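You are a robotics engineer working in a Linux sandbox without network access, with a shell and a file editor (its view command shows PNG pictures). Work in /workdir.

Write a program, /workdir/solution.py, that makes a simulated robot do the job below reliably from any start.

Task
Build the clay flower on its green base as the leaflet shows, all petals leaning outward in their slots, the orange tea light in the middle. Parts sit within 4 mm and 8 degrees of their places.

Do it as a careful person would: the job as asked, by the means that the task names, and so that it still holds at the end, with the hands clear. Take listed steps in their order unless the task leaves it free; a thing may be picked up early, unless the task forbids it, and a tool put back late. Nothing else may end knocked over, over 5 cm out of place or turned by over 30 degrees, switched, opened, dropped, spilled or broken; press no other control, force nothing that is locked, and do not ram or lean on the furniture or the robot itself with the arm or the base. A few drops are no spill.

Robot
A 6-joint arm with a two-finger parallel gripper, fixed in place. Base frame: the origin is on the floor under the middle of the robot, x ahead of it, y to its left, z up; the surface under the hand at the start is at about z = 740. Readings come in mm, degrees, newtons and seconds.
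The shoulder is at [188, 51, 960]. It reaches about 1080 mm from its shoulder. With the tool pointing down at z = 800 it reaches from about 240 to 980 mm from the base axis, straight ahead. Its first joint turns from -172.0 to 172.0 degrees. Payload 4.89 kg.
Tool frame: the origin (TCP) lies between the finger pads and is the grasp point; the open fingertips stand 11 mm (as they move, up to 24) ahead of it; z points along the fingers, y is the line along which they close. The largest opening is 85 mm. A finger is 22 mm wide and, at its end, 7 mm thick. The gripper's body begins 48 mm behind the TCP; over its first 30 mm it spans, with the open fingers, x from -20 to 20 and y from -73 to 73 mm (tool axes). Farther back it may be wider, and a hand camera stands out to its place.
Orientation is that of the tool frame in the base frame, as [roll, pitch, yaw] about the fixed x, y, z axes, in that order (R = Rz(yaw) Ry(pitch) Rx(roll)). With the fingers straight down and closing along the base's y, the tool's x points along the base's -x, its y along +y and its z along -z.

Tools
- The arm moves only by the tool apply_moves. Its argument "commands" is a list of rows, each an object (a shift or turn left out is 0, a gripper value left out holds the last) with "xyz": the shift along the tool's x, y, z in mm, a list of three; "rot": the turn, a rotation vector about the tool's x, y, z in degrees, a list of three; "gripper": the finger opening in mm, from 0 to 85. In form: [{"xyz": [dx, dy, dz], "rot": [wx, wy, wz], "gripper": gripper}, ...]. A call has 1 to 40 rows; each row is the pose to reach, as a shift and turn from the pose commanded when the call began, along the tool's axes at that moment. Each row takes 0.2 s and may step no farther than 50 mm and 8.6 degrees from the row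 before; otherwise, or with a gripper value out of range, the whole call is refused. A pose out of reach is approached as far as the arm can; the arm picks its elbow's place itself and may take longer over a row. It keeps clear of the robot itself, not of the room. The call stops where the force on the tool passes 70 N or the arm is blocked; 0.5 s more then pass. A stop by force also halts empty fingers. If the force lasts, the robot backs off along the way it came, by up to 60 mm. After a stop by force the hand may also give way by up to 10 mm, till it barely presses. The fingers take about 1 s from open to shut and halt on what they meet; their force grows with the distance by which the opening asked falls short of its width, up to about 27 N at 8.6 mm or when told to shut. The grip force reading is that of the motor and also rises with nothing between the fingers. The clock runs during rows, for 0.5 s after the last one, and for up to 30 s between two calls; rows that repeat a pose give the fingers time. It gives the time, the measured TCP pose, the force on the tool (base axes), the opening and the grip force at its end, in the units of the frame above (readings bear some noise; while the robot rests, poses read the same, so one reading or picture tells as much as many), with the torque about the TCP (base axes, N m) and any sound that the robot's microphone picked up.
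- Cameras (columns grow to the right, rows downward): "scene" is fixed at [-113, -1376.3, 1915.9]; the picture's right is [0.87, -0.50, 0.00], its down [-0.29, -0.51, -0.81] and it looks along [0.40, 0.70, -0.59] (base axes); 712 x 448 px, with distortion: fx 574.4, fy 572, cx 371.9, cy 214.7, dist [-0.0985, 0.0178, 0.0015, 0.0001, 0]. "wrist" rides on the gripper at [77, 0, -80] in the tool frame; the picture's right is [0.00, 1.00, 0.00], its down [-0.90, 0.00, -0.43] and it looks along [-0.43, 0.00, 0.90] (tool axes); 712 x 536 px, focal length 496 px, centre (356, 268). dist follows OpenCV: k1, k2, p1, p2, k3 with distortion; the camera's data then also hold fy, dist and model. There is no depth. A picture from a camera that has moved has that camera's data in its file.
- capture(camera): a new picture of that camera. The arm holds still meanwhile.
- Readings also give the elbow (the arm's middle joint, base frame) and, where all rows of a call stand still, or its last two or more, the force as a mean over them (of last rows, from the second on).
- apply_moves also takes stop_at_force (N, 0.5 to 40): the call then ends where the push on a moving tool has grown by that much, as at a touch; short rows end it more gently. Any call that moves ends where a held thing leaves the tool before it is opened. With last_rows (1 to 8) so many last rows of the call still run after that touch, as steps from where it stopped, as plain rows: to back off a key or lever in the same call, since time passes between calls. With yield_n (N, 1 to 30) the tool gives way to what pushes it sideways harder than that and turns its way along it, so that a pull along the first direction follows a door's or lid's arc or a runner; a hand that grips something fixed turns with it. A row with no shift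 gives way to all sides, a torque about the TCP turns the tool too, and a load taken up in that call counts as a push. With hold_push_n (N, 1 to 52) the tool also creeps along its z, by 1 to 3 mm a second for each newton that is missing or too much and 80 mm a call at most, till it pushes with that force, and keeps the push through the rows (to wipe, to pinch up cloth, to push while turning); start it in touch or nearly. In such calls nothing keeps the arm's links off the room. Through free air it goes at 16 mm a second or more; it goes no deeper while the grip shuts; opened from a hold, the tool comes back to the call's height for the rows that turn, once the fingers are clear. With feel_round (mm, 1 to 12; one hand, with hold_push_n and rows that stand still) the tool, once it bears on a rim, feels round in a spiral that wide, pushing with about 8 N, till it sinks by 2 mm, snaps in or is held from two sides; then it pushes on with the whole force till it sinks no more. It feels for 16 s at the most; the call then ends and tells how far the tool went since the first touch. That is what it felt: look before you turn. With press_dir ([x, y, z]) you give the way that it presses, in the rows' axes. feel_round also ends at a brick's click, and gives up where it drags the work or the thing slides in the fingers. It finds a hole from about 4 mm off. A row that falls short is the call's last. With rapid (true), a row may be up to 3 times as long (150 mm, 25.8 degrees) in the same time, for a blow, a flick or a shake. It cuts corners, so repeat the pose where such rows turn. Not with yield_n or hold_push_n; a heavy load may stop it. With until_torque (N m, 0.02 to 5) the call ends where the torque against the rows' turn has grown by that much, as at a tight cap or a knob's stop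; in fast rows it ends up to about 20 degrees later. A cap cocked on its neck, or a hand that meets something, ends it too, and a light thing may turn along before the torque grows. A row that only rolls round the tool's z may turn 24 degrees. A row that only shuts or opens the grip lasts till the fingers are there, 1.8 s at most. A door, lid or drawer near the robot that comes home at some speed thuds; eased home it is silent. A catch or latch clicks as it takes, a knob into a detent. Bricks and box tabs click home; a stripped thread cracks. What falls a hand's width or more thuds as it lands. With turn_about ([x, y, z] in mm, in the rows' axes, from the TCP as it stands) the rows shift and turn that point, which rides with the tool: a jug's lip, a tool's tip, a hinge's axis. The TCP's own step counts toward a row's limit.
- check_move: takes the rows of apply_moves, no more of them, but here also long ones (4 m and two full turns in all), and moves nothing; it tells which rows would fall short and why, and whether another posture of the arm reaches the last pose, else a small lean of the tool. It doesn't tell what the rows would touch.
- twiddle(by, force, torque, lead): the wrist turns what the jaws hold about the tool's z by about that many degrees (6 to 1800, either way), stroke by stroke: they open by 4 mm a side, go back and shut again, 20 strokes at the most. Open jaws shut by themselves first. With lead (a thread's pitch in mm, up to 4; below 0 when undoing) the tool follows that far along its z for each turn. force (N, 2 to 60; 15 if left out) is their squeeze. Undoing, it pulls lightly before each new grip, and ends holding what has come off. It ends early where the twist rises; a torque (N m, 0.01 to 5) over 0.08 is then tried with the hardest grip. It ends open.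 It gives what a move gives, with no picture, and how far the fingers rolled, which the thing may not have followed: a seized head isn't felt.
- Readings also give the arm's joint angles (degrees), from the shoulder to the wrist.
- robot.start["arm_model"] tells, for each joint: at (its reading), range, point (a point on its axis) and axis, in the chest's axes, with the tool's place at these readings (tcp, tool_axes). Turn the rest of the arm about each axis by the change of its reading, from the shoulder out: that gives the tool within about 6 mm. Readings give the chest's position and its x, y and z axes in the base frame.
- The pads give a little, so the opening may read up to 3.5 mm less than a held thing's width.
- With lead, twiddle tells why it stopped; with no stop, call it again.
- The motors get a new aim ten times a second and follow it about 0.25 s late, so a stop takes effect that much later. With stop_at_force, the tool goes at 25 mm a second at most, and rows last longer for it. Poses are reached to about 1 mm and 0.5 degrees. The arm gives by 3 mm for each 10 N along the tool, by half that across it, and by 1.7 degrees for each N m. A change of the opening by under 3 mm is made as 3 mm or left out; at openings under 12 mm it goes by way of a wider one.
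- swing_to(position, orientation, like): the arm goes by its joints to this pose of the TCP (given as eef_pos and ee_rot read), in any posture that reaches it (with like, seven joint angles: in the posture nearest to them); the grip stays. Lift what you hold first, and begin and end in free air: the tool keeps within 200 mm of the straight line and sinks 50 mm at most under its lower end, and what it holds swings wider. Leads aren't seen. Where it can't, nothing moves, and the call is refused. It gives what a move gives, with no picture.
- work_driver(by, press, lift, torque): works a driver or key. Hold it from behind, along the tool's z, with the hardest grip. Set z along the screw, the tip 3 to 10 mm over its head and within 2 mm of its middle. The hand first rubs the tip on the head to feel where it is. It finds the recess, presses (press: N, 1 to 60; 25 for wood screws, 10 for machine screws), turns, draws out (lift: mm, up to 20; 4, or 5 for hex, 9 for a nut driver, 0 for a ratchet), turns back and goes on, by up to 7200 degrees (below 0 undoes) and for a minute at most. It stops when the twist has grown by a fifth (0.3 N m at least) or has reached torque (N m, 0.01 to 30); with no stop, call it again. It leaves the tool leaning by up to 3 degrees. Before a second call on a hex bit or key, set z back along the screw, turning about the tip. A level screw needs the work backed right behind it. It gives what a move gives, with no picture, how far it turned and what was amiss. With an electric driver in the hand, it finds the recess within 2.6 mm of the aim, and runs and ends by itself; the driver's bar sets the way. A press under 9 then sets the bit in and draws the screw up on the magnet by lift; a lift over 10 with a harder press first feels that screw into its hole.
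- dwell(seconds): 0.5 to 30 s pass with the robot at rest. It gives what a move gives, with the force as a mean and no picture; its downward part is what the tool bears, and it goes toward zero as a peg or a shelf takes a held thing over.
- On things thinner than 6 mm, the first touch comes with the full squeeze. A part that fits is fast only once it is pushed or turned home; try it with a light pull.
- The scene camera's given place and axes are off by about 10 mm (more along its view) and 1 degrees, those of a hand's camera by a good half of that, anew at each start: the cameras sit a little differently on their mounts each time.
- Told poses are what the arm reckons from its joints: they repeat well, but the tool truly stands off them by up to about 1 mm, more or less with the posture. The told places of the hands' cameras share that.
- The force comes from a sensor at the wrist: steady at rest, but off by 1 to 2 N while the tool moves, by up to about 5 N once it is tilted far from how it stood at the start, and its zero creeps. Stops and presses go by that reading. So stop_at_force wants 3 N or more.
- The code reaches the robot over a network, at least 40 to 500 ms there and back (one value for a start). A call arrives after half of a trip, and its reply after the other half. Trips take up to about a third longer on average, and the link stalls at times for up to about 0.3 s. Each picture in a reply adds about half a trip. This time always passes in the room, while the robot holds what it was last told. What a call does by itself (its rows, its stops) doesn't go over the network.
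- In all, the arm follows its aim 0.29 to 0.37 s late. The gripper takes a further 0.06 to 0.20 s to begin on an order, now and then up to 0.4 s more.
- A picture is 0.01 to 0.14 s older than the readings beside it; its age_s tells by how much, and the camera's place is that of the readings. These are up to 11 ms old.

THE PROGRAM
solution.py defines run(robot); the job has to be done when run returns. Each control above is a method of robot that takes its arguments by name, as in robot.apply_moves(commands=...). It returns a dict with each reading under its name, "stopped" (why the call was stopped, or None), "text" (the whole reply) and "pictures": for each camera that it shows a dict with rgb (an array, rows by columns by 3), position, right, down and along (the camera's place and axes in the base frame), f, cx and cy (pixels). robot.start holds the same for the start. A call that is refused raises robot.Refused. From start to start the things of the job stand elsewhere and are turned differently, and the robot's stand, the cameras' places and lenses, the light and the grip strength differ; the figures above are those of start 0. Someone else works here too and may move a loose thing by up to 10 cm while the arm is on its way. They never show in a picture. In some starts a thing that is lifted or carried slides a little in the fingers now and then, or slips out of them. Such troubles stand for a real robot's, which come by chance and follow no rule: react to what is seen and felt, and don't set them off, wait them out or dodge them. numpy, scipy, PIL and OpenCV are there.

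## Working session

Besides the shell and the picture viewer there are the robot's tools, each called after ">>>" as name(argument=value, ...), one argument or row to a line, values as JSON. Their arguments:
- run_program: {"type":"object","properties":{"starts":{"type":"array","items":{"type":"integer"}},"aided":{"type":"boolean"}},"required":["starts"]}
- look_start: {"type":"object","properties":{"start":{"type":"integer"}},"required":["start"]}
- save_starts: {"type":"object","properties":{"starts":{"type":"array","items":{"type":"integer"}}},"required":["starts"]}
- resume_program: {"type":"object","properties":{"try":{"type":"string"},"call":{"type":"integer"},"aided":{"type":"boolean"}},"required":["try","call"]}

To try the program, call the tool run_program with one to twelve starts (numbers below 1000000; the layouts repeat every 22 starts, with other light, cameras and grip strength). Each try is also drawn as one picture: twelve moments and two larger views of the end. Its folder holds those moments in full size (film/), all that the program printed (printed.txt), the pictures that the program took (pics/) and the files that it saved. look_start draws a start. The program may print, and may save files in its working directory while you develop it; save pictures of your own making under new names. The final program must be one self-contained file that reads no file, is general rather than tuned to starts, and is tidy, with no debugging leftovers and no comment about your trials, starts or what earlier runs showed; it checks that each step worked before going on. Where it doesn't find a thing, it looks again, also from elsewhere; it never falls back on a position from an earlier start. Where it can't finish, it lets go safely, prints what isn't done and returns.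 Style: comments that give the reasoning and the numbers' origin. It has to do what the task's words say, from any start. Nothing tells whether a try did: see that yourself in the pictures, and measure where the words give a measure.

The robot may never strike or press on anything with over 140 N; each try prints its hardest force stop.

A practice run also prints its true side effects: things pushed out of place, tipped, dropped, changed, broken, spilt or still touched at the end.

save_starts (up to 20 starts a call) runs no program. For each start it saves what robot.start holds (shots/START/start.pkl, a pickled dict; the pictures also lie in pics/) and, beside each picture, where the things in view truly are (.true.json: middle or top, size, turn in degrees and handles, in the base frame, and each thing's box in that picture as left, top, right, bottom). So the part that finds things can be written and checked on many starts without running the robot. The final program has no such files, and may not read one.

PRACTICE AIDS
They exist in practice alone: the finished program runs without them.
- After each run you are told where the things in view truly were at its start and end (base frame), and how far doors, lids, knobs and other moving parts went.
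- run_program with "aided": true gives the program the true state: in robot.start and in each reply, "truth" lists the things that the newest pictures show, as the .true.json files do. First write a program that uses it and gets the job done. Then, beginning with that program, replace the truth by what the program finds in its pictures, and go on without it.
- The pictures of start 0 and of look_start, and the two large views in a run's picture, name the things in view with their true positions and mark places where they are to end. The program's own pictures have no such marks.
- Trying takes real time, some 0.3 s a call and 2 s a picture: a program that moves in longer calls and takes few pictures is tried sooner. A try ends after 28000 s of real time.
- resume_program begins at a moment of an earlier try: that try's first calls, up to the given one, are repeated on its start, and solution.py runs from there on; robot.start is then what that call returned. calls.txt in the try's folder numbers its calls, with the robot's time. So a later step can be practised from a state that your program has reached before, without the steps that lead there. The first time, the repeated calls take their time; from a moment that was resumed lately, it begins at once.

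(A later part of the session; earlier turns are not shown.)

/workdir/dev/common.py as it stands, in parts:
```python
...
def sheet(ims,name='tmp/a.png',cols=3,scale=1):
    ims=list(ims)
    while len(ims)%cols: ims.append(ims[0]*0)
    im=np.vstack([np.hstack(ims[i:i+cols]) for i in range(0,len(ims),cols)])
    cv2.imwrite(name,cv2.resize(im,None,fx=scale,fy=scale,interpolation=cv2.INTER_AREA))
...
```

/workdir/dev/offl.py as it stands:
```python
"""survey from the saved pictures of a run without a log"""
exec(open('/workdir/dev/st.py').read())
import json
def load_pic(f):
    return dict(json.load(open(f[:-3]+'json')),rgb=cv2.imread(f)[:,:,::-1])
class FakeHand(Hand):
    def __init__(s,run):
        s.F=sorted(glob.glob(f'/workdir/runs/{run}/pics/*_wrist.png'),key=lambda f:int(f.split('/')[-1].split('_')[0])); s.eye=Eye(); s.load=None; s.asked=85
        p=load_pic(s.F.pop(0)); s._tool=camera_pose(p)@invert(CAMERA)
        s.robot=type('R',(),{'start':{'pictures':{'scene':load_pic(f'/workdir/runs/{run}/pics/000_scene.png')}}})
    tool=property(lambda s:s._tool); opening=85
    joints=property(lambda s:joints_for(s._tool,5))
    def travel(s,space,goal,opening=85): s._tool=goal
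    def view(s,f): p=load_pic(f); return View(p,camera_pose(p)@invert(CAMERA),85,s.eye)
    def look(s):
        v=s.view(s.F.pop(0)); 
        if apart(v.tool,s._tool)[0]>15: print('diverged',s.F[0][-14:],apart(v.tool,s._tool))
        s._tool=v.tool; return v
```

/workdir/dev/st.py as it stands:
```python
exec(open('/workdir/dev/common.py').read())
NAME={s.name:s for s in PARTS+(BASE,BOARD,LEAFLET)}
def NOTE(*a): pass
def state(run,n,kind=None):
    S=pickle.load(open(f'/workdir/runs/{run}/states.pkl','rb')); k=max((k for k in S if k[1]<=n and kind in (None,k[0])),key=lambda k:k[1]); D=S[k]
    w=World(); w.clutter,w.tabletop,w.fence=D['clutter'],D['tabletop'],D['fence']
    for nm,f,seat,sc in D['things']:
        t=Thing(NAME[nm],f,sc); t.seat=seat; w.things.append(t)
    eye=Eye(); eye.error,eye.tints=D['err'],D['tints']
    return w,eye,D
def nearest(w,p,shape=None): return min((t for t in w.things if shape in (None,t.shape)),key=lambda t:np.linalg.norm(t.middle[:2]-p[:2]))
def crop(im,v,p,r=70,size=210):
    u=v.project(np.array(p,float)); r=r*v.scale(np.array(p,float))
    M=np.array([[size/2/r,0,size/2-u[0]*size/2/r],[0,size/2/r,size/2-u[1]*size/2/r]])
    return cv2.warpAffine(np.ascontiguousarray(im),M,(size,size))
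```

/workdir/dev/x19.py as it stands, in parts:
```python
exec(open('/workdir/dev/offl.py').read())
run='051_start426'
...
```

>>> run_program(
  starts=[444,446,447,448,449,453,454,456,459,460,461,470],
)

```text
start 444: the program ran to its end; ended at 1015 s after 450 calls; force stops 0; side effects: none; picture: runs/053_start444/film.png
truly, at the start (base frame, mm): clay flower base middle [358.0, 613.0, 756.0], turned -45.0 degrees; clay petal ring middle [155.0, 537.0, 755.0], turned 154.0 degrees; clay candle seat middle [450.0, 261.0, 751.0], turned 64.0 degrees; orange tea light middle [324.0, 477.0, 747.0], turned -36.0 degrees; large clay petal middle [24.0, 633.0, 743.0], turned -124.0 degrees; large clay petal middle [190.0, 714.0, 743.0], turned 48.0 degrees; large clay petal middle [552.0, 671.0, 743.0], turned -132.0 degrees; large clay petal middle [3.0, 764.0, 743.0], turned 79.0 degrees; large clay petal middle [224.0, 820.0, 753.0], turned -21.0 degrees; small clay petal middle [537.0, 297.0, 744.0], turned 164.0 degrees; small clay petal middle [469.0, 429.0, 744.0], turned -145.0 degrees; small clay petal middle [803.0, 359.0, 744.0], turned -167.0 degrees; small clay petal middle [628.0, 588.0, 753.0], turned 143.0 degrees; small clay petal middle [433.0, 761.0, 744.0], turned 102.0 degrees
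truly, at the end (base frame, mm): clay flower base middle [358.0, 613.0, 756.0], turned -45.0 degrees; clay petal ring middle [357.0, 611.0, 776.0], turned 171.0 degrees; clay candle seat middle [356.0, 611.0, 793.0], turned 97.0 degrees; orange tea light middle [356.0, 612.0, 805.0], turned -43.0 degrees; large clay petal middle [320.0, 683.0, 772.0], turned 27.0 degrees; large clay petal middle [429.0, 575.0, 772.0], turned -117.0 degrees; large clay petal middle [414.0, 668.0, 772.0], turned -45.0 degrees; large clay petal middle [278.0, 599.0, 772.0], turned 99.0 degrees; large clay petal middle [345.0, 532.0, 772.0], turned 171.0 degrees; small clay petal middle [401.0, 618.0, 791.0], turned -81.0 degrees; small clay petal middle [317.0, 632.0, 791.0], turned 63.0 degrees; small clay petal middle [325.0, 580.0, 791.0], turned 135.0 degrees; small clay petal middle [377.0, 571.0, 791.0], turned -153.0 degrees; small clay petal middle [364.0, 656.0, 791.0], turned -9.0 degrees; large petal drying board middle [243.0, 898.0, 750.0], turned -49.0 degrees; flower leaflet middle [606.0, 838.0, 873.0], turned -43.0 degrees
A small petal has slipped out of the fingers; looking for it.

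start 446: the program ran to its end; ended at 1077 s after 506 calls; force stops 0; side effects: none; picture: runs/053_start446/film.png
truly, at the start (base frame, mm): clay flower base middle [414.0, 507.0, 756.0], turned -139.0 degrees; clay petal ring middle [224.0, 433.0, 755.0], turned -179.0 degrees; clay candle seat middle [531.0, 346.0, 751.0], turned 19.0 degrees; orange tea light middle [379.0, 342.0, 747.0], turned -105.0 degrees; large clay petal middle [175.0, 731.0, 743.0], turned 142.0 degrees; large clay petal middle [242.0, 979.0, 743.0], turned -123.0 degrees; large clay petal middle [37.0, 801.0, 743.0], turned -8.0 degrees; large clay petal middle [519.0, 656.0, 743.0], turned 171.0 degrees; large clay petal middle [170.0, 554.0, 743.0], turned -136.0 degrees; small clay petal middle [492.0, 260.0, 744.0], turned -128.0 degrees; small clay petal middle [519.0, 560.0, 744.0], turned 102.0 degrees; small clay petal middle [651.0, 601.0, 744.0], turned -49.0 degrees; small clay petal middle [753.0, 485.0, 744.0], turned 174.0 degrees; small clay petal middle [778.0, 193.0, 744.0], turned -164.0 degrees; large petal drying board middle [298.0, 782.0, 750.0], turned -45.0 degrees
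truly, at the end (base frame, mm): clay flower base middle [414.0, 507.0, 756.0], turned -139.0 degrees; clay petal ring middle [414.0, 508.0, 776.0], turned 149.0 degrees; clay candle seat middle [413.0, 509.0, 793.0], turned 49.0 degrees; orange tea light middle [412.0, 508.0, 805.0], turned -105.0 degrees; large clay petal middle [487.0, 539.0, 772.0], turned -67.0 degrees; large clay petal middle [372.0, 439.0, 772.0], turned 149.0 degrees; large clay petal middle [466.0, 447.0, 772.0], turned -139.0 degrees; large clay petal middle [335.0, 526.0, 772.0], turned 77.0 degrees; large clay petal middle [406.0, 588.0, 772.0], turned 5.0 degrees; small clay petal middle [417.0, 463.0, 791.0], turned -175.0 degrees; small clay petal middle [437.0, 547.0, 791.0], turned -31.0 degrees; small clay petal middle [372.0, 491.0, 791.0], turned 113.0 degrees; small clay petal middle [457.0, 498.0, 791.0], turned -103.0 degrees; small clay petal middle [384.0, 542.0, 791.0], turned 41.0 degrees; small petal drying board middle [680.0, 400.0, 750.0], turned -45.0 degrees; large petal drying board middle [298.0, 782.0, 750.0], turned -45.0 degrees

start 447: the program ran to its end; ended at 1383 s after 687 calls; force stops 0; side effects: none; picture: runs/053_start447/film.png
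truly, at the start (base frame, mm): clay flower base middle [477.0, 545.0, 756.0], turned -57.0 degrees; clay petal ring middle [343.0, 436.0, 755.0], turned 23.0 degrees; clay candle seat middle [594.0, 262.0, 751.0], turned 69.0 degrees; orange tea light middle [280.0, 548.0, 747.0], turned 140.0 degrees; large clay petal middle [391.0, 920.0, 743.0], turned 106.0 degrees; large clay petal middle [559.0, 650.0, 743.0], turned 99.0 degrees; large clay petal middle [266.0, 747.0, 754.0], turned -13.0 degrees; large clay petal middle [423.0, 782.0, 754.0], turned 130.0 degrees; large clay petal middle [118.0, 652.0, 743.0], turned 175.0 degrees; small clay petal middle [673.0, 574.0, 751.0], turned -127.0 degrees; small clay petal middle [659.0, 359.0, 744.0], turned 34.0 degrees; small clay petal middle [604.0, 420.0, 744.0], turned -147.0 degrees; small clay petal middle [941.0, 436.0, 744.0], turned -84.0 degrees; small clay petal middle [894.0, 313.0, 744.0], turned -110.0 degrees; small petal drying board middle [715.0, 436.0, 750.0], turned -45.0 degrees
truly, at the end (base frame, mm): clay flower base middle [477.0, 545.0, 756.0], turned -57.0 degrees; clay petal ring middle [476.0, 545.0, 776.0], turned 15.0 degrees; clay candle seat middle [475.0, 545.0, 793.0], turned 88.0 degrees; orange tea light middle [475.0, 545.0, 805.0], turned 122.0 degrees; large clay petal middle [455.0, 622.0, 772.0], turned 15.0 degrees; large clay petal middle [543.0, 589.0, 772.0], turned -57.0 degrees; large clay petal middle [395.0, 549.0, 772.0], turned 87.0 degrees; large clay petal middle [447.0, 470.0, 772.0], turned 159.0 degrees; large clay petal middle [538.0, 494.0, 772.0], turned -129.0 degrees; small clay petal middle [438.0, 520.0, 791.0], turned 123.0 degrees; small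 clay petal middle [441.0, 573.0, 791.0], turned 51.0 degrees; small clay petal middle [521.0, 542.0, 791.0], turned -93.0 degrees; small clay petal middle [487.0, 501.0, 791.0], turned -165.0 degrees; small clay petal middle [492.0, 587.0, 791.0], turned -21.0 degrees; small petal drying board middle [718.0, 432.0, 750.0], turned -46.0 degrees; flower leaflet middle [684.0, 802.0, 873.0], turned -39.0 degrees
A small petal has slipped out of the fingers; looking for it.

start 448: the program ran to its end; ended at 1137 s after 583 calls; force stops 0; side effects: none; picture: runs/053_start448/film.png
truly, at the start (base frame, mm): clay flower base middle [364.0, 607.0, 756.0], turned 99.0 degrees; clay petal ring middle [454.0, 357.0, 755.0], turned 177.0 degrees; clay candle seat middle [673.0, -80.0, 751.0], turned 121.0 degrees; orange tea light middle [872.0, 123.0, 747.0], turned 86.0 degrees; large clay petal middle [544.0, 522.0, 743.0], turned 84.0 degrees; large clay petal middle [623.0, 429.0, 743.0], turned 118.0 degrees; large clay petal middle [546.0, 747.0, 743.0], turned -76.0 degrees; large clay petal middle [566.0, 895.0, 743.0], turned 8.0 degrees; large clay petal middle [758.0, 651.0, 753.0], turned 18.0 degrees; small clay petal middle [533.0, 12.0, 744.0], turned 133.0 degrees; small clay petal middle [592.0, 371.0, 744.0], turned 7.0 degrees; small clay petal middle [787.0, 498.0, 744.0], turned -82.0 degrees; small clay petal middle [741.0, 343.0, 744.0], turned 167.0 degrees; small clay petal middle [699.0, 371.0, 744.0], turned -56.0 degrees; small petal drying board middle [664.0, 152.0, 750.0], turned -90.0 degrees
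truly, at the end (base frame, mm): clay flower base middle [364.0, 607.0, 756.0], turned 99.0 degrees; clay petal ring middle [366.0, 607.0, 776.0], turned 170.0 degrees; clay candle seat middle [365.0, 607.0, 793.0], turned -176.0 degrees; orange tea light middle [365.0, 606.0, 805.0], turned 76.0 degrees; large clay petal middle [328.0, 678.0, 772.0], turned 27.0 degrees; large clay petal middle [286.0, 594.0, 772.0], turned 99.0 degrees; large clay petal middle [422.0, 664.0, 772.0], turned -45.0 degrees; large clay petal middle [437.0, 571.0, 772.0], turned -117.0 degrees; large clay petal middle [353.0, 528.0, 772.0], turned 171.0 degrees; small clay petal middle [385.0, 567.0, 791.0], turned -154.0 degrees; small clay petal middle [410.0, 614.0, 791.0], turned -82.0 degrees; small clay petal middle [333.0, 576.0, 791.0], turned 134.0 degrees; small clay petal middle [373.0, 652.0, 791.0], turned -10.0 degrees; small clay petal middle [326.0, 629.0, 791.0], turned 62.0 degrees; large petal drying board middle [684.0, 684.0, 750.0], turned -91.0 degrees
A small petal has slipped out of the fingers; looking for it.

start 449: the program ran to its end; ended at 1198 s after 572 calls; force stops 0; side effects: none; picture: runs/053_start449/film.png
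truly, at the start (base frame, mm): clay flower base middle [389.0, 649.0, 756.0], turned -58.0 degrees; clay petal ring middle [155.0, 693.0, 755.0], turned -50.0 degrees; clay candle seat middle [713.0, 328.0, 751.0], turned 105.0 degrees; orange tea light middle [553.0, 374.0, 747.0], turned -132.0 degrees; large clay petal middle [320.0, 985.0, 743.0], turned 148.0 degrees; large clay petal middle [101.0, 898.0, 743.0], turned -29.0 degrees; large clay petal middle [34.0, 735.0, 743.0], turned 73.0 degrees; large clay petal middle [438.0, 838.0, 743.0], turned 19.0 degrees; large clay petal middle [261.0, 519.0, 743.0], turned -137.0 degrees; small clay petal middle [547.0, 665.0, 744.0], turned 115.0 degrees; small clay petal middle [513.0, 487.0, 744.0], turned -108.0 degrees; small clay petal middle [668.0, 640.0, 744.0], turned -123.0 degrees; small clay petal middle [533.0, 731.0, 744.0], turned -150.0 degrees; small clay petal middle [796.0, 650.0, 744.0], turned 21.0 degrees
truly, at the end (base frame, mm): clay flower base middle [390.0, 649.0, 756.0], turned -58.0 degrees; clay petal ring middle [389.0, 648.0, 776.0], turned -58.0 degrees; clay candle seat middle [389.0, 647.0, 793.0], turned 156.0 degrees; orange tea light middle [389.0, 648.0, 805.0], turned -118.0 degrees; large clay petal middle [369.0, 726.0, 772.0], turned 14.0 degrees; large clay petal middle [308.0, 653.0, 772.0], turned 86.0 degrees; large clay petal middle [450.0, 596.0, 772.0], turned -130.0 degrees; large clay petal middle [358.0, 573.0, 772.0], turned 158.0 degrees; large clay petal middle [457.0, 690.0, 772.0], turned -58.0 degrees; small clay petal middle [400.0, 604.0, 791.0], turned -166.0 degrees; small clay petal middle [354.0, 677.0, 791.0], turned 50.0 degrees; small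 clay petal middle [434.0, 644.0, 791.0], turned -94.0 degrees; small clay petal middle [406.0, 690.0, 791.0], turned -22.0 degrees; small clay petal middle [351.0, 624.0, 791.0], turned 122.0 degrees; small petal drying board middle [644.0, 506.0, 750.0], turned -45.0 degrees; large petal drying board middle [262.0, 888.0, 750.0], turned -45.0 degrees

start 453: the program ran to its end; ended at 968 s after 500 calls; force stops 0; side effects: none; picture: runs/053_start453/film.png
truly, at the start (base frame, mm): clay flower base middle [484.0, 625.0, 756.0], turned 133.0 degrees; clay petal ring middle [161.0, 501.0, 755.0], turned 131.0 degrees; clay candle seat middle [661.0, 218.0, 751.0], turned -162.0 degrees; orange tea light middle [432.0, 391.0, 747.0], turned -152.0 degrees; large clay petal middle [366.0, 929.0, 743.0], turned -67.0 degrees; large clay petal middle [383.0, 494.0, 743.0], turned 111.0 degrees; large clay petal middle [376.0, 710.0, 754.0], turned 64.0 degrees; large clay petal middle [73.0, 719.0, 743.0], turned 61.0 degrees; large clay petal middle [88.0, 879.0, 743.0], turned -55.0 degrees; small clay petal middle [800.0, 461.0, 744.0], turned -139.0 degrees; small clay petal middle [301.0, 434.0, 744.0], turned 71.0 degrees; small clay petal middle [360.0, 316.0, 744.0], turned -110.0 degrees; small clay petal middle [619.0, 289.0, 750.0], turned 17.0 degrees; small clay petal middle [458.0, 291.0, 744.0], turned 124.0 degrees; small petal drying board middle [647.0, 425.0, 750.0], turned -48.0 degrees
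truly, at the end (base frame, mm): clay flower base middle [485.0, 625.0, 756.0], turned 133.0 degrees; clay petal ring middle [486.0, 626.0, 776.0], turned 134.0 degrees; clay candle seat middle [486.0, 626.0, 793.0], turned -103.0 degrees; orange tea light middle [486.0, 626.0, 805.0], turned -151.0 degrees; large clay petal middle [427.0, 571.0, 772.0], turned 133.0 degrees; large clay petal middle [501.0, 705.0, 772.0], turned -11.0 degrees; large clay petal middle [565.0, 636.0, 772.0], turned -83.0 degrees; large clay petal middle [415.0, 664.0, 772.0], turned 61.0 degrees; large clay petal middle [520.0, 553.0, 772.0], turned -155.0 degrees; small clay petal middle [441.0, 620.0, 791.0], turned 98.0 degrees; small clay petal middle [526.0, 605.0, 791.0], turned -118.0 degrees; small clay petal middle [518.0, 657.0, 791.0], turned -46.0 degrees; small clay petal middle [478.0, 582.0, 791.0], turned 170.0 degrees; small clay petal middle [466.0, 667.0, 791.0], turned 26.0 degrees; flower leaflet middle [655.0, 787.0, 873.0], turned -43.0 degrees; small petal drying board middle [647.0, 425.0, 750.0], turned -48.0 degrees
A small petal has slipped out of the fingers; looking for it.

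start 454: the program ran to its end; ended at 1199 s after 498 calls; force stops 0; side effects: none; picture: runs/053_start454/film.png
truly, at the start (base frame, mm): clay flower base middle [418.0, 493.0, 756.0], turned -124.0 degrees; clay petal ring middle [221.0, 644.0, 755.0], turned 133.0 degrees; clay candle seat middle [643.0, 191.0, 751.0], turned 144.0 degrees; orange tea light middle [499.0, 328.0, 747.0], turned 64.0 degrees; large clay petal middle [547.0, 731.0, 743.0], turned -70.0 degrees; large clay petal middle [410.0, 885.0, 743.0], turned -91.0 degrees; large clay petal middle [122.0, 721.0, 743.0], turned 43.0 degrees; large clay petal middle [143.0, 951.0, 743.0], turned -63.0 degrees; large clay petal middle [461.0, 678.0, 743.0], turned 58.0 degrees; small clay petal middle [811.0, 640.0, 744.0], turned 160.0 degrees; small clay petal middle [535.0, 580.0, 744.0], turned 133.0 degrees; small clay petal middle [844.0, 202.0, 744.0], turned -134.0 degrees; small clay petal middle [589.0, 679.0, 744.0], turned 12.0 degrees; small clay petal middle [487.0, 264.0, 744.0], turned -114.0 degrees
truly, at the end (base frame, mm): clay flower base middle [418.0, 493.0, 756.0], turned -124.0 degrees; clay petal ring middle [417.0, 494.0, 776.0], turned 92.0 degrees; clay candle seat middle [417.0, 493.0, 793.0], turned -172.0 degrees; orange tea light middle [417.0, 494.0, 805.0], turned 84.0 degrees; large clay petal middle [484.0, 449.0, 772.0], turned -124.0 degrees; large clay petal middle [337.0, 490.0, 772.0], turned 92.0 degrees; large clay petal middle [480.0, 544.0, 772.0], turned -52.0 degrees; large clay petal middle [396.0, 417.0, 772.0], turned 164.0 degrees; large clay petal middle [389.0, 569.0, 772.0], turned 20.0 degrees; small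 clay petal middle [380.0, 519.0, 791.0], turned 56.0 degrees; small clay petal middle [430.0, 537.0, 791.0], turned -16.0 degrees; small clay petal middle [462.0, 496.0, 791.0], turned -88.0 degrees; small clay petal middle [382.0, 466.0, 791.0], turned 128.0 degrees; small clay petal middle [433.0, 452.0, 791.0], turned -160.0 degrees; small petal drying board middle [715.0, 436.0, 750.0], turned -45.0 degrees; large petal drying board middle [333.0, 817.0, 750.0], turned -45.0 degrees

start 456: the program ran to its end; ended at 1084 s after 487 calls; force stops 0; side effects: none; picture: runs/053_start456/film.png
truly, at the start (base frame, mm): clay flower base middle [343.0, 578.0, 756.0], turned 43.0 degrees; clay petal ring middle [465.0, 734.0, 755.0], turned -137.0 degrees; clay candle seat middle [549.0, 279.0, 751.0], turned 108.0 degrees; orange tea light middle [168.0, 516.0, 747.0], turned 148.0 degrees; large clay petal middle [117.0, 829.0, 743.0], turned 69.0 degrees; large clay petal middle [210.0, 689.0, 743.0], turned 45.0 degrees; large clay petal middle [409.0, 792.0, 744.0], turned -142.0 degrees; large clay petal middle [6.0, 769.0, 743.0], turned 141.0 degrees; large clay petal middle [124.0, 663.0, 743.0], turned -69.0 degrees; small clay petal middle [767.0, 532.0, 744.0], turned -31.0 degrees; small clay petal middle [542.0, 565.0, 744.0], turned -72.0 degrees; small clay petal middle [465.0, 356.0, 744.0], turned -39.0 degrees; small clay petal middle [433.0, 467.0, 744.0], turned -5.0 degrees; small clay petal middle [751.0, 356.0, 756.0], turned 30.0 degrees; small petal drying board middle [651.0, 442.0, 750.0], turned -43.0 degrees
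truly, at the end (base frame, mm): clay flower base middle [343.0, 578.0, 756.0], turned 43.0 degrees; clay petal ring middle [344.0, 576.0, 776.0], turned -101.0 degrees; clay candle seat middle [344.0, 576.0, 793.0], turned 145.0 degrees; orange tea light middle [343.0, 576.0, 805.0], turned 125.0 degrees; large clay petal middle [271.0, 543.0, 772.0], turned 115.0 degrees; large clay petal middle [383.0, 647.0, 772.0], turned -29.0 degrees; large clay petal middle [354.0, 497.0, 772.0], turned -173.0 degrees; large clay petal middle [422.0, 561.0, 772.0], turned -101.0 degrees; large clay petal middle [289.0, 635.0, 772.0], turned 43.0 degrees; small clay petal middle [299.0, 584.0, 791.0], turned 79.0 degrees; small clay petal middle [322.0, 537.0, 791.0], turned 151.0 degrees; small clay petal middle [384.0, 596.0, 791.0], turned -65.0 degrees; small clay petal middle [338.0, 621.0, 791.0], turned 7.0 degrees; small clay petal middle [375.0, 544.0, 791.0], turned -137.0 degrees; large petal drying board middle [262.0, 817.0, 750.0], turned -45.0 degrees; small petal drying board middle [651.0, 442.0, 750.0], turned -43.0 degrees
A small petal has slipped out of the fingers; looking for it.

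start 459: the program ran to its end; ended at 1012 s after 492 calls; force stops 0; side effects: none; picture: runs/053_start459/film.png
truly, at the start (base frame, mm): clay flower base middle [580.0, -148.0, 756.0], turned -101.0 degrees; clay petal ring middle [775.0, -74.0, 755.0], turned 146.0 degrees; clay candle seat middle [412.0, -331.0, 751.0], turned -24.0 degrees; orange tea light middle [661.0, -656.0, 747.0], turned -84.0 degrees; large clay petal middle [1072.0, -150.0, 743.0], turned 113.0 degrees; large clay petal middle [928.0, 52.0, 743.0], turned 172.0 degrees; large clay petal middle [790.0, -234.0, 743.0], turned 129.0 degrees; large clay petal middle [682.0, -293.0, 743.0], turned 87.0 degrees; large clay petal middle [852.0, 35.0, 743.0], turned 4.0 degrees; small clay petal middle [348.0, -459.0, 744.0], turned -28.0 degrees; small clay petal middle [700.0, -412.0, 744.0], turned -114.0 degrees; small clay petal middle [434.0, -556.0, 749.0], turned 2.0 degrees; small clay petal middle [708.0, -558.0, 744.0], turned -17.0 degrees; small clay petal middle [478.0, -484.0, 753.0], turned -98.0 degrees; small petal drying board middle [577.0, -503.0, 750.0], turned -135.0 degrees; letter block middle [188.0, -732.0, 756.0], turned -144.0 degrees
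truly, at the end (base frame, mm): clay flower base middle [580.0, -148.0, 756.0], turned -100.0 degrees; clay petal ring middle [580.0, -147.0, 776.0], turned 116.0 degrees; clay candle seat middle [579.0, -147.0, 793.0], turned -2.0 degrees; orange tea light middle [580.0, -147.0, 805.0], turned -41.0 degrees; large clay petal middle [523.0, -89.0, 772.0], turned 44.0 degrees; large clay petal middle [658.0, -162.0, 772.0], turned -100.0 degrees; large clay petal middle [590.0, -227.0, 772.0], turned -172.0 degrees; large clay petal middle [507.0, -182.0, 772.0], turned 116.0 degrees; large clay petal middle [617.0, -77.0, 772.0], turned -28.0 degrees; small clay petal middle [611.0, -180.0, 791.0], turned -136.0 degrees; small clay petal middle [535.0, -140.0, 791.0], turned 80.0 degrees; small clay petal middle [558.0, -187.0, 791.0], turned 152.0 degrees; small clay petal middle [573.0, -103.0, 791.0], turned 8.0 degrees; small clay petal middle [620.0, -128.0, 791.0], turned -64.0 degrees; large petal drying board middle [959.0, -121.0, 750.0], turned -135.0 degrees; flower leaflet middle [947.0, -468.0, 873.0], turned -130.0 degrees

start 460: the program ran to its end; ended at 991 s after 477 calls; force stops 0; side effects: none; picture: runs/053_start460/film.png
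truly, at the start (base frame, mm): clay flower base middle [665.0, 149.0, 756.0], turned -92.0 degrees; clay petal ring middle [431.0, 273.0, 755.0], turned 91.0 degrees; clay candle seat middle [801.0, -86.0, 751.0], turned -178.0 degrees; orange tea light middle [546.0, -33.0, 747.0], turned 53.0 degrees; large clay petal middle [569.0, 350.0, 743.0], turned -54.0 degrees; large clay petal middle [849.0, 560.0, 743.0], turned -71.0 degrees; large clay petal middle [508.0, 68.0, 743.0], turned -99.0 degrees; large clay petal middle [795.0, 640.0, 743.0], turned 78.0 degrees; large clay petal middle [473.0, 502.0, 743.0], turned 46.0 degrees; small clay petal middle [437.0, -26.0, 744.0], turned 31.0 degrees; small clay petal middle [626.0, -212.0, 754.0], turned -53.0 degrees; small clay petal middle [816.0, 4.0, 744.0], turned -2.0 degrees; small clay petal middle [906.0, -118.0, 744.0], turned 59.0 degrees; small clay petal middle [802.0, 197.0, 744.0], turned -179.0 degrees; small petal drying board middle [691.0, -114.0, 750.0], turned -81.0 degrees
truly, at the end (base frame, mm): clay flower base middle [665.0, 149.0, 756.0], turned -92.0 degrees; clay petal ring middle [663.0, 149.0, 776.0], turned 52.0 degrees; clay candle seat middle [662.0, 149.0, 793.0], turned -167.0 degrees; orange tea light middle [663.0, 149.0, 805.0], turned 62.0 degrees; large clay petal middle [690.0, 224.0, 772.0], turned -20.0 degrees; large clay petal middle [597.0, 104.0, 772.0], turned 124.0 degrees; large clay petal middle [744.0, 146.0, 772.0], turned -92.0 degrees; large clay petal middle [600.0, 198.0, 772.0], turned 52.0 degrees; large clay petal middle [686.0, 72.0, 772.0], turned -164.0 degrees; small clay petal middle [698.0, 121.0, 791.0], turned -128.0 degrees; small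 clay petal middle [651.0, 192.0, 791.0], turned 16.0 degrees; small clay petal middle [648.0, 106.0, 791.0], turned 160.0 degrees; small clay petal middle [618.0, 151.0, 791.0], turned 88.0 degrees; small clay petal middle [701.0, 173.0, 791.0], turned -56.0 degrees; small petal drying board middle [691.0, -114.0, 750.0], turned -81.0 degrees; flower leaflet middle [966.0, 142.0, 873.0], turned -86.0 degrees

start 461: the program ran to its end; ended at 1069 s after 486 calls; force stops 0; side effects: none; picture: runs/053_start461/film.png
truly, at the start (base frame, mm): clay flower base middle [272.0, 473.0, 756.0], turned 120.0 degrees; clay petal ring middle [127.0, 625.0, 755.0], turned 36.0 degrees; clay candle seat middle [818.0, 438.0, 751.0], turned 119.0 degrees; orange tea light middle [386.0, 364.0, 747.0], turned -47.0 degrees; large clay petal middle [293.0, 903.0, 747.0], turned -147.0 degrees; large clay petal middle [90.0, 723.0, 743.0], turned -71.0 degrees; large clay petal middle [329.0, 650.0, 743.0], turned 11.0 degrees; large clay petal middle [329.0, 807.0, 754.0], turned 52.0 degrees; large clay petal middle [256.0, 993.0, 743.0], turned -178.0 degrees; small clay petal middle [514.0, 297.0, 744.0], turned -139.0 degrees; small clay petal middle [757.0, 601.0, 744.0], turned 143.0 degrees; small clay petal middle [431.0, 566.0, 744.0], turned -93.0 degrees; small clay petal middle [588.0, 665.0, 744.0], turned -14.0 degrees; small clay petal middle [501.0, 760.0, 744.0], turned -108.0 degrees; small petal drying board middle [609.0, 471.0, 750.0], turned -45.0 degrees
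truly, at the end (base frame, mm): clay flower base middle [271.0, 473.0, 756.0], turned 120.0 degrees; clay petal ring middle [273.0, 474.0, 776.0], turned 48.0 degrees; clay candle seat middle [272.0, 473.0, 793.0], turned 156.0 degrees; orange tea light middle [272.0, 473.0, 805.0], turned -40.0 degrees; large clay petal middle [203.0, 433.0, 772.0], turned 120.0 degrees; large clay petal middle [353.0, 466.0, 772.0], turned -96.0 degrees; large clay petal middle [305.0, 547.0, 772.0], turned -24.0 degrees; large clay petal middle [290.0, 395.0, 772.0], turned -168.0 degrees; large clay petal middle [213.0, 527.0, 772.0], turned 48.0 degrees; small clay petal middle [228.0, 478.0, 791.0], turned 84.0 degrees; small clay petal middle [263.0, 518.0, 791.0], turned 12.0 degrees; small clay petal middle [311.0, 497.0, 791.0], turned -60.0 degrees; small clay petal middle [306.0, 444.0, 791.0], turned -132.0 degrees; small clay petal middle [255.0, 433.0, 791.0], turned 156.0 degrees; large petal drying board middle [211.0, 854.0, 750.0], turned -42.0 degrees; small petal drying board middle [609.0, 471.0, 750.0], turned -45.0 degrees

start 470: the program ran to its end; ended at 1175 s after 534 calls; force stops 0; side effects: none; picture: runs/053_start470/film.png
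truly, at the start (base frame, mm): clay flower base middle [364.0, 607.0, 756.0], turned 99.0 degrees; clay petal ring middle [454.0, 357.0, 755.0], turned 177.0 degrees; clay candle seat middle [673.0, -80.0, 751.0], turned 121.0 degrees; orange tea light middle [872.0, 123.0, 747.0], turned 86.0 degrees; large clay petal middle [544.0, 523.0, 743.0], turned 84.0 degrees; large clay petal middle [623.0, 429.0, 743.0], turned 118.0 degrees; large clay petal middle [546.0, 747.0, 743.0], turned -76.0 degrees; large clay petal middle [566.0, 895.0, 743.0], turned 8.0 degrees; large clay petal middle [758.0, 651.0, 753.0], turned 18.0 degrees; small clay petal middle [533.0, 12.0, 744.0], turned 133.0 degrees; small clay petal middle [591.0, 371.0, 744.0], turned 7.0 degrees; small clay petal middle [787.0, 498.0, 744.0], turned -82.0 degrees; small clay petal middle [741.0, 343.0, 744.0], turned 167.0 degrees; small clay petal middle [699.0, 371.0, 744.0], turned -56.0 degrees; letter block middle [550.0, -285.0, 756.0], turned -99.0 degrees; letter block middle [625.0, -320.0, 756.0], turned 86.0 degrees
truly, at the end (base frame, mm): clay flower base middle [364.0, 607.0, 756.0], turned 99.0 degrees; clay petal ring middle [366.0, 607.0, 776.0], turned 170.0 degrees; clay candle seat middle [366.0, 607.0, 793.0], turned -161.0 degrees; orange tea light middle [365.0, 607.0, 805.0], turned 90.0 degrees; large clay petal middle [422.0, 664.0, 772.0], turned -45.0 degrees; large clay petal middle [354.0, 528.0, 772.0], turned 171.0 degrees; large clay petal middle [329.0, 679.0, 772.0], turned 27.0 degrees; large clay petal middle [437.0, 571.0, 772.0], turned -117.0 degrees; large clay petal middle [286.0, 595.0, 772.0], turned 99.0 degrees; small clay petal middle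 [386.0, 567.0, 791.0], turned -154.0 degrees; small clay petal middle [410.0, 614.0, 791.0], turned -82.0 degrees; small clay petal middle [333.0, 576.0, 791.0], turned 134.0 degrees; small clay petal middle [373.0, 652.0, 791.0], turned -10.0 degrees; small clay petal middle [326.0, 628.0, 791.0], turned 62.0 degrees; large petal drying board middle [684.0, 685.0, 750.0], turned -91.0 degrees
```

View /workdir/runs/053_start447/film.png

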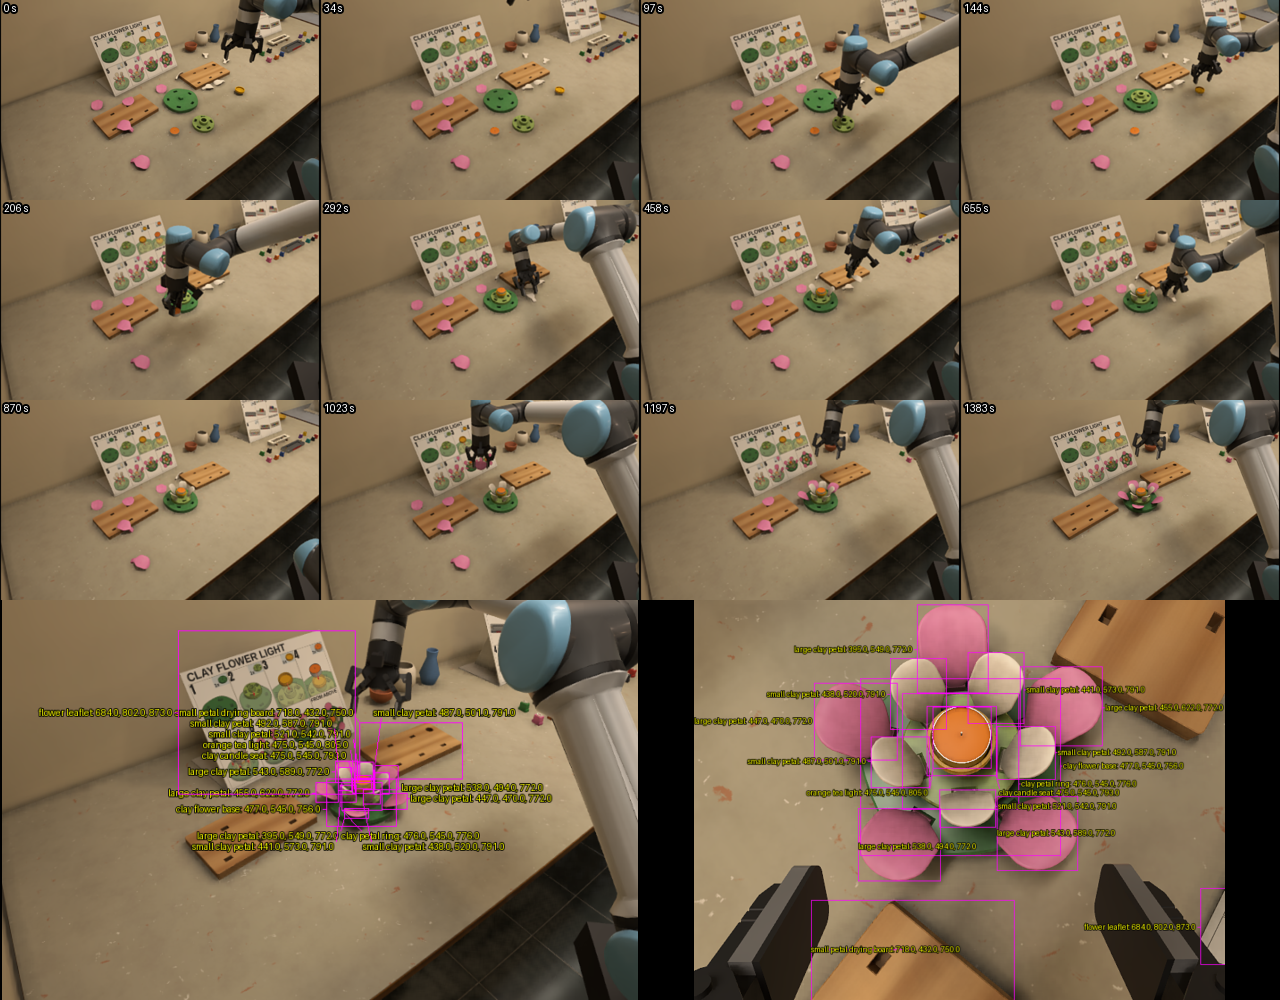

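```bash
cd /workdir && cp -r src src_053 && cat runs/053_start4*/printed.txt && cat > dev/x15.py <<'EOF'
exec(open('/workdir/dev/offl.py').read())
run=sys.argv[1]
F=sorted(glob.glob(f'/workdir/runs/{run}/pics/*_wrist.png'),key=lambda f:int(f.split('/')[-1].split('_')[0]))
print(len(F))
ims=[]
for f in F[int(sys.argv[2]):int(sys.argv[3])]:
    im=cv2.resize(cv2.imread(f),None,fx=.25,fy=.25,interpolation=cv2.INTER_AREA); cv2.putText(im,f.split('/')[-1][:3],(2,12),0,.45,(255,255,255),1); ims.append(im)
sheet(ims,cols=9,name='tmp/b.png')
EOF
python dev/x15.py 053_start447 45 117
```

```text
A small petal has slipped out of the fingers; looking for it.
A small petal has slipped out of the fingers; looking for it.
A small petal has slipped out of the fingers; looking for it.
A small petal has slipped out of the fingers; looking for it.
A small petal has slipped out of the fingers; looking for it.
162
```

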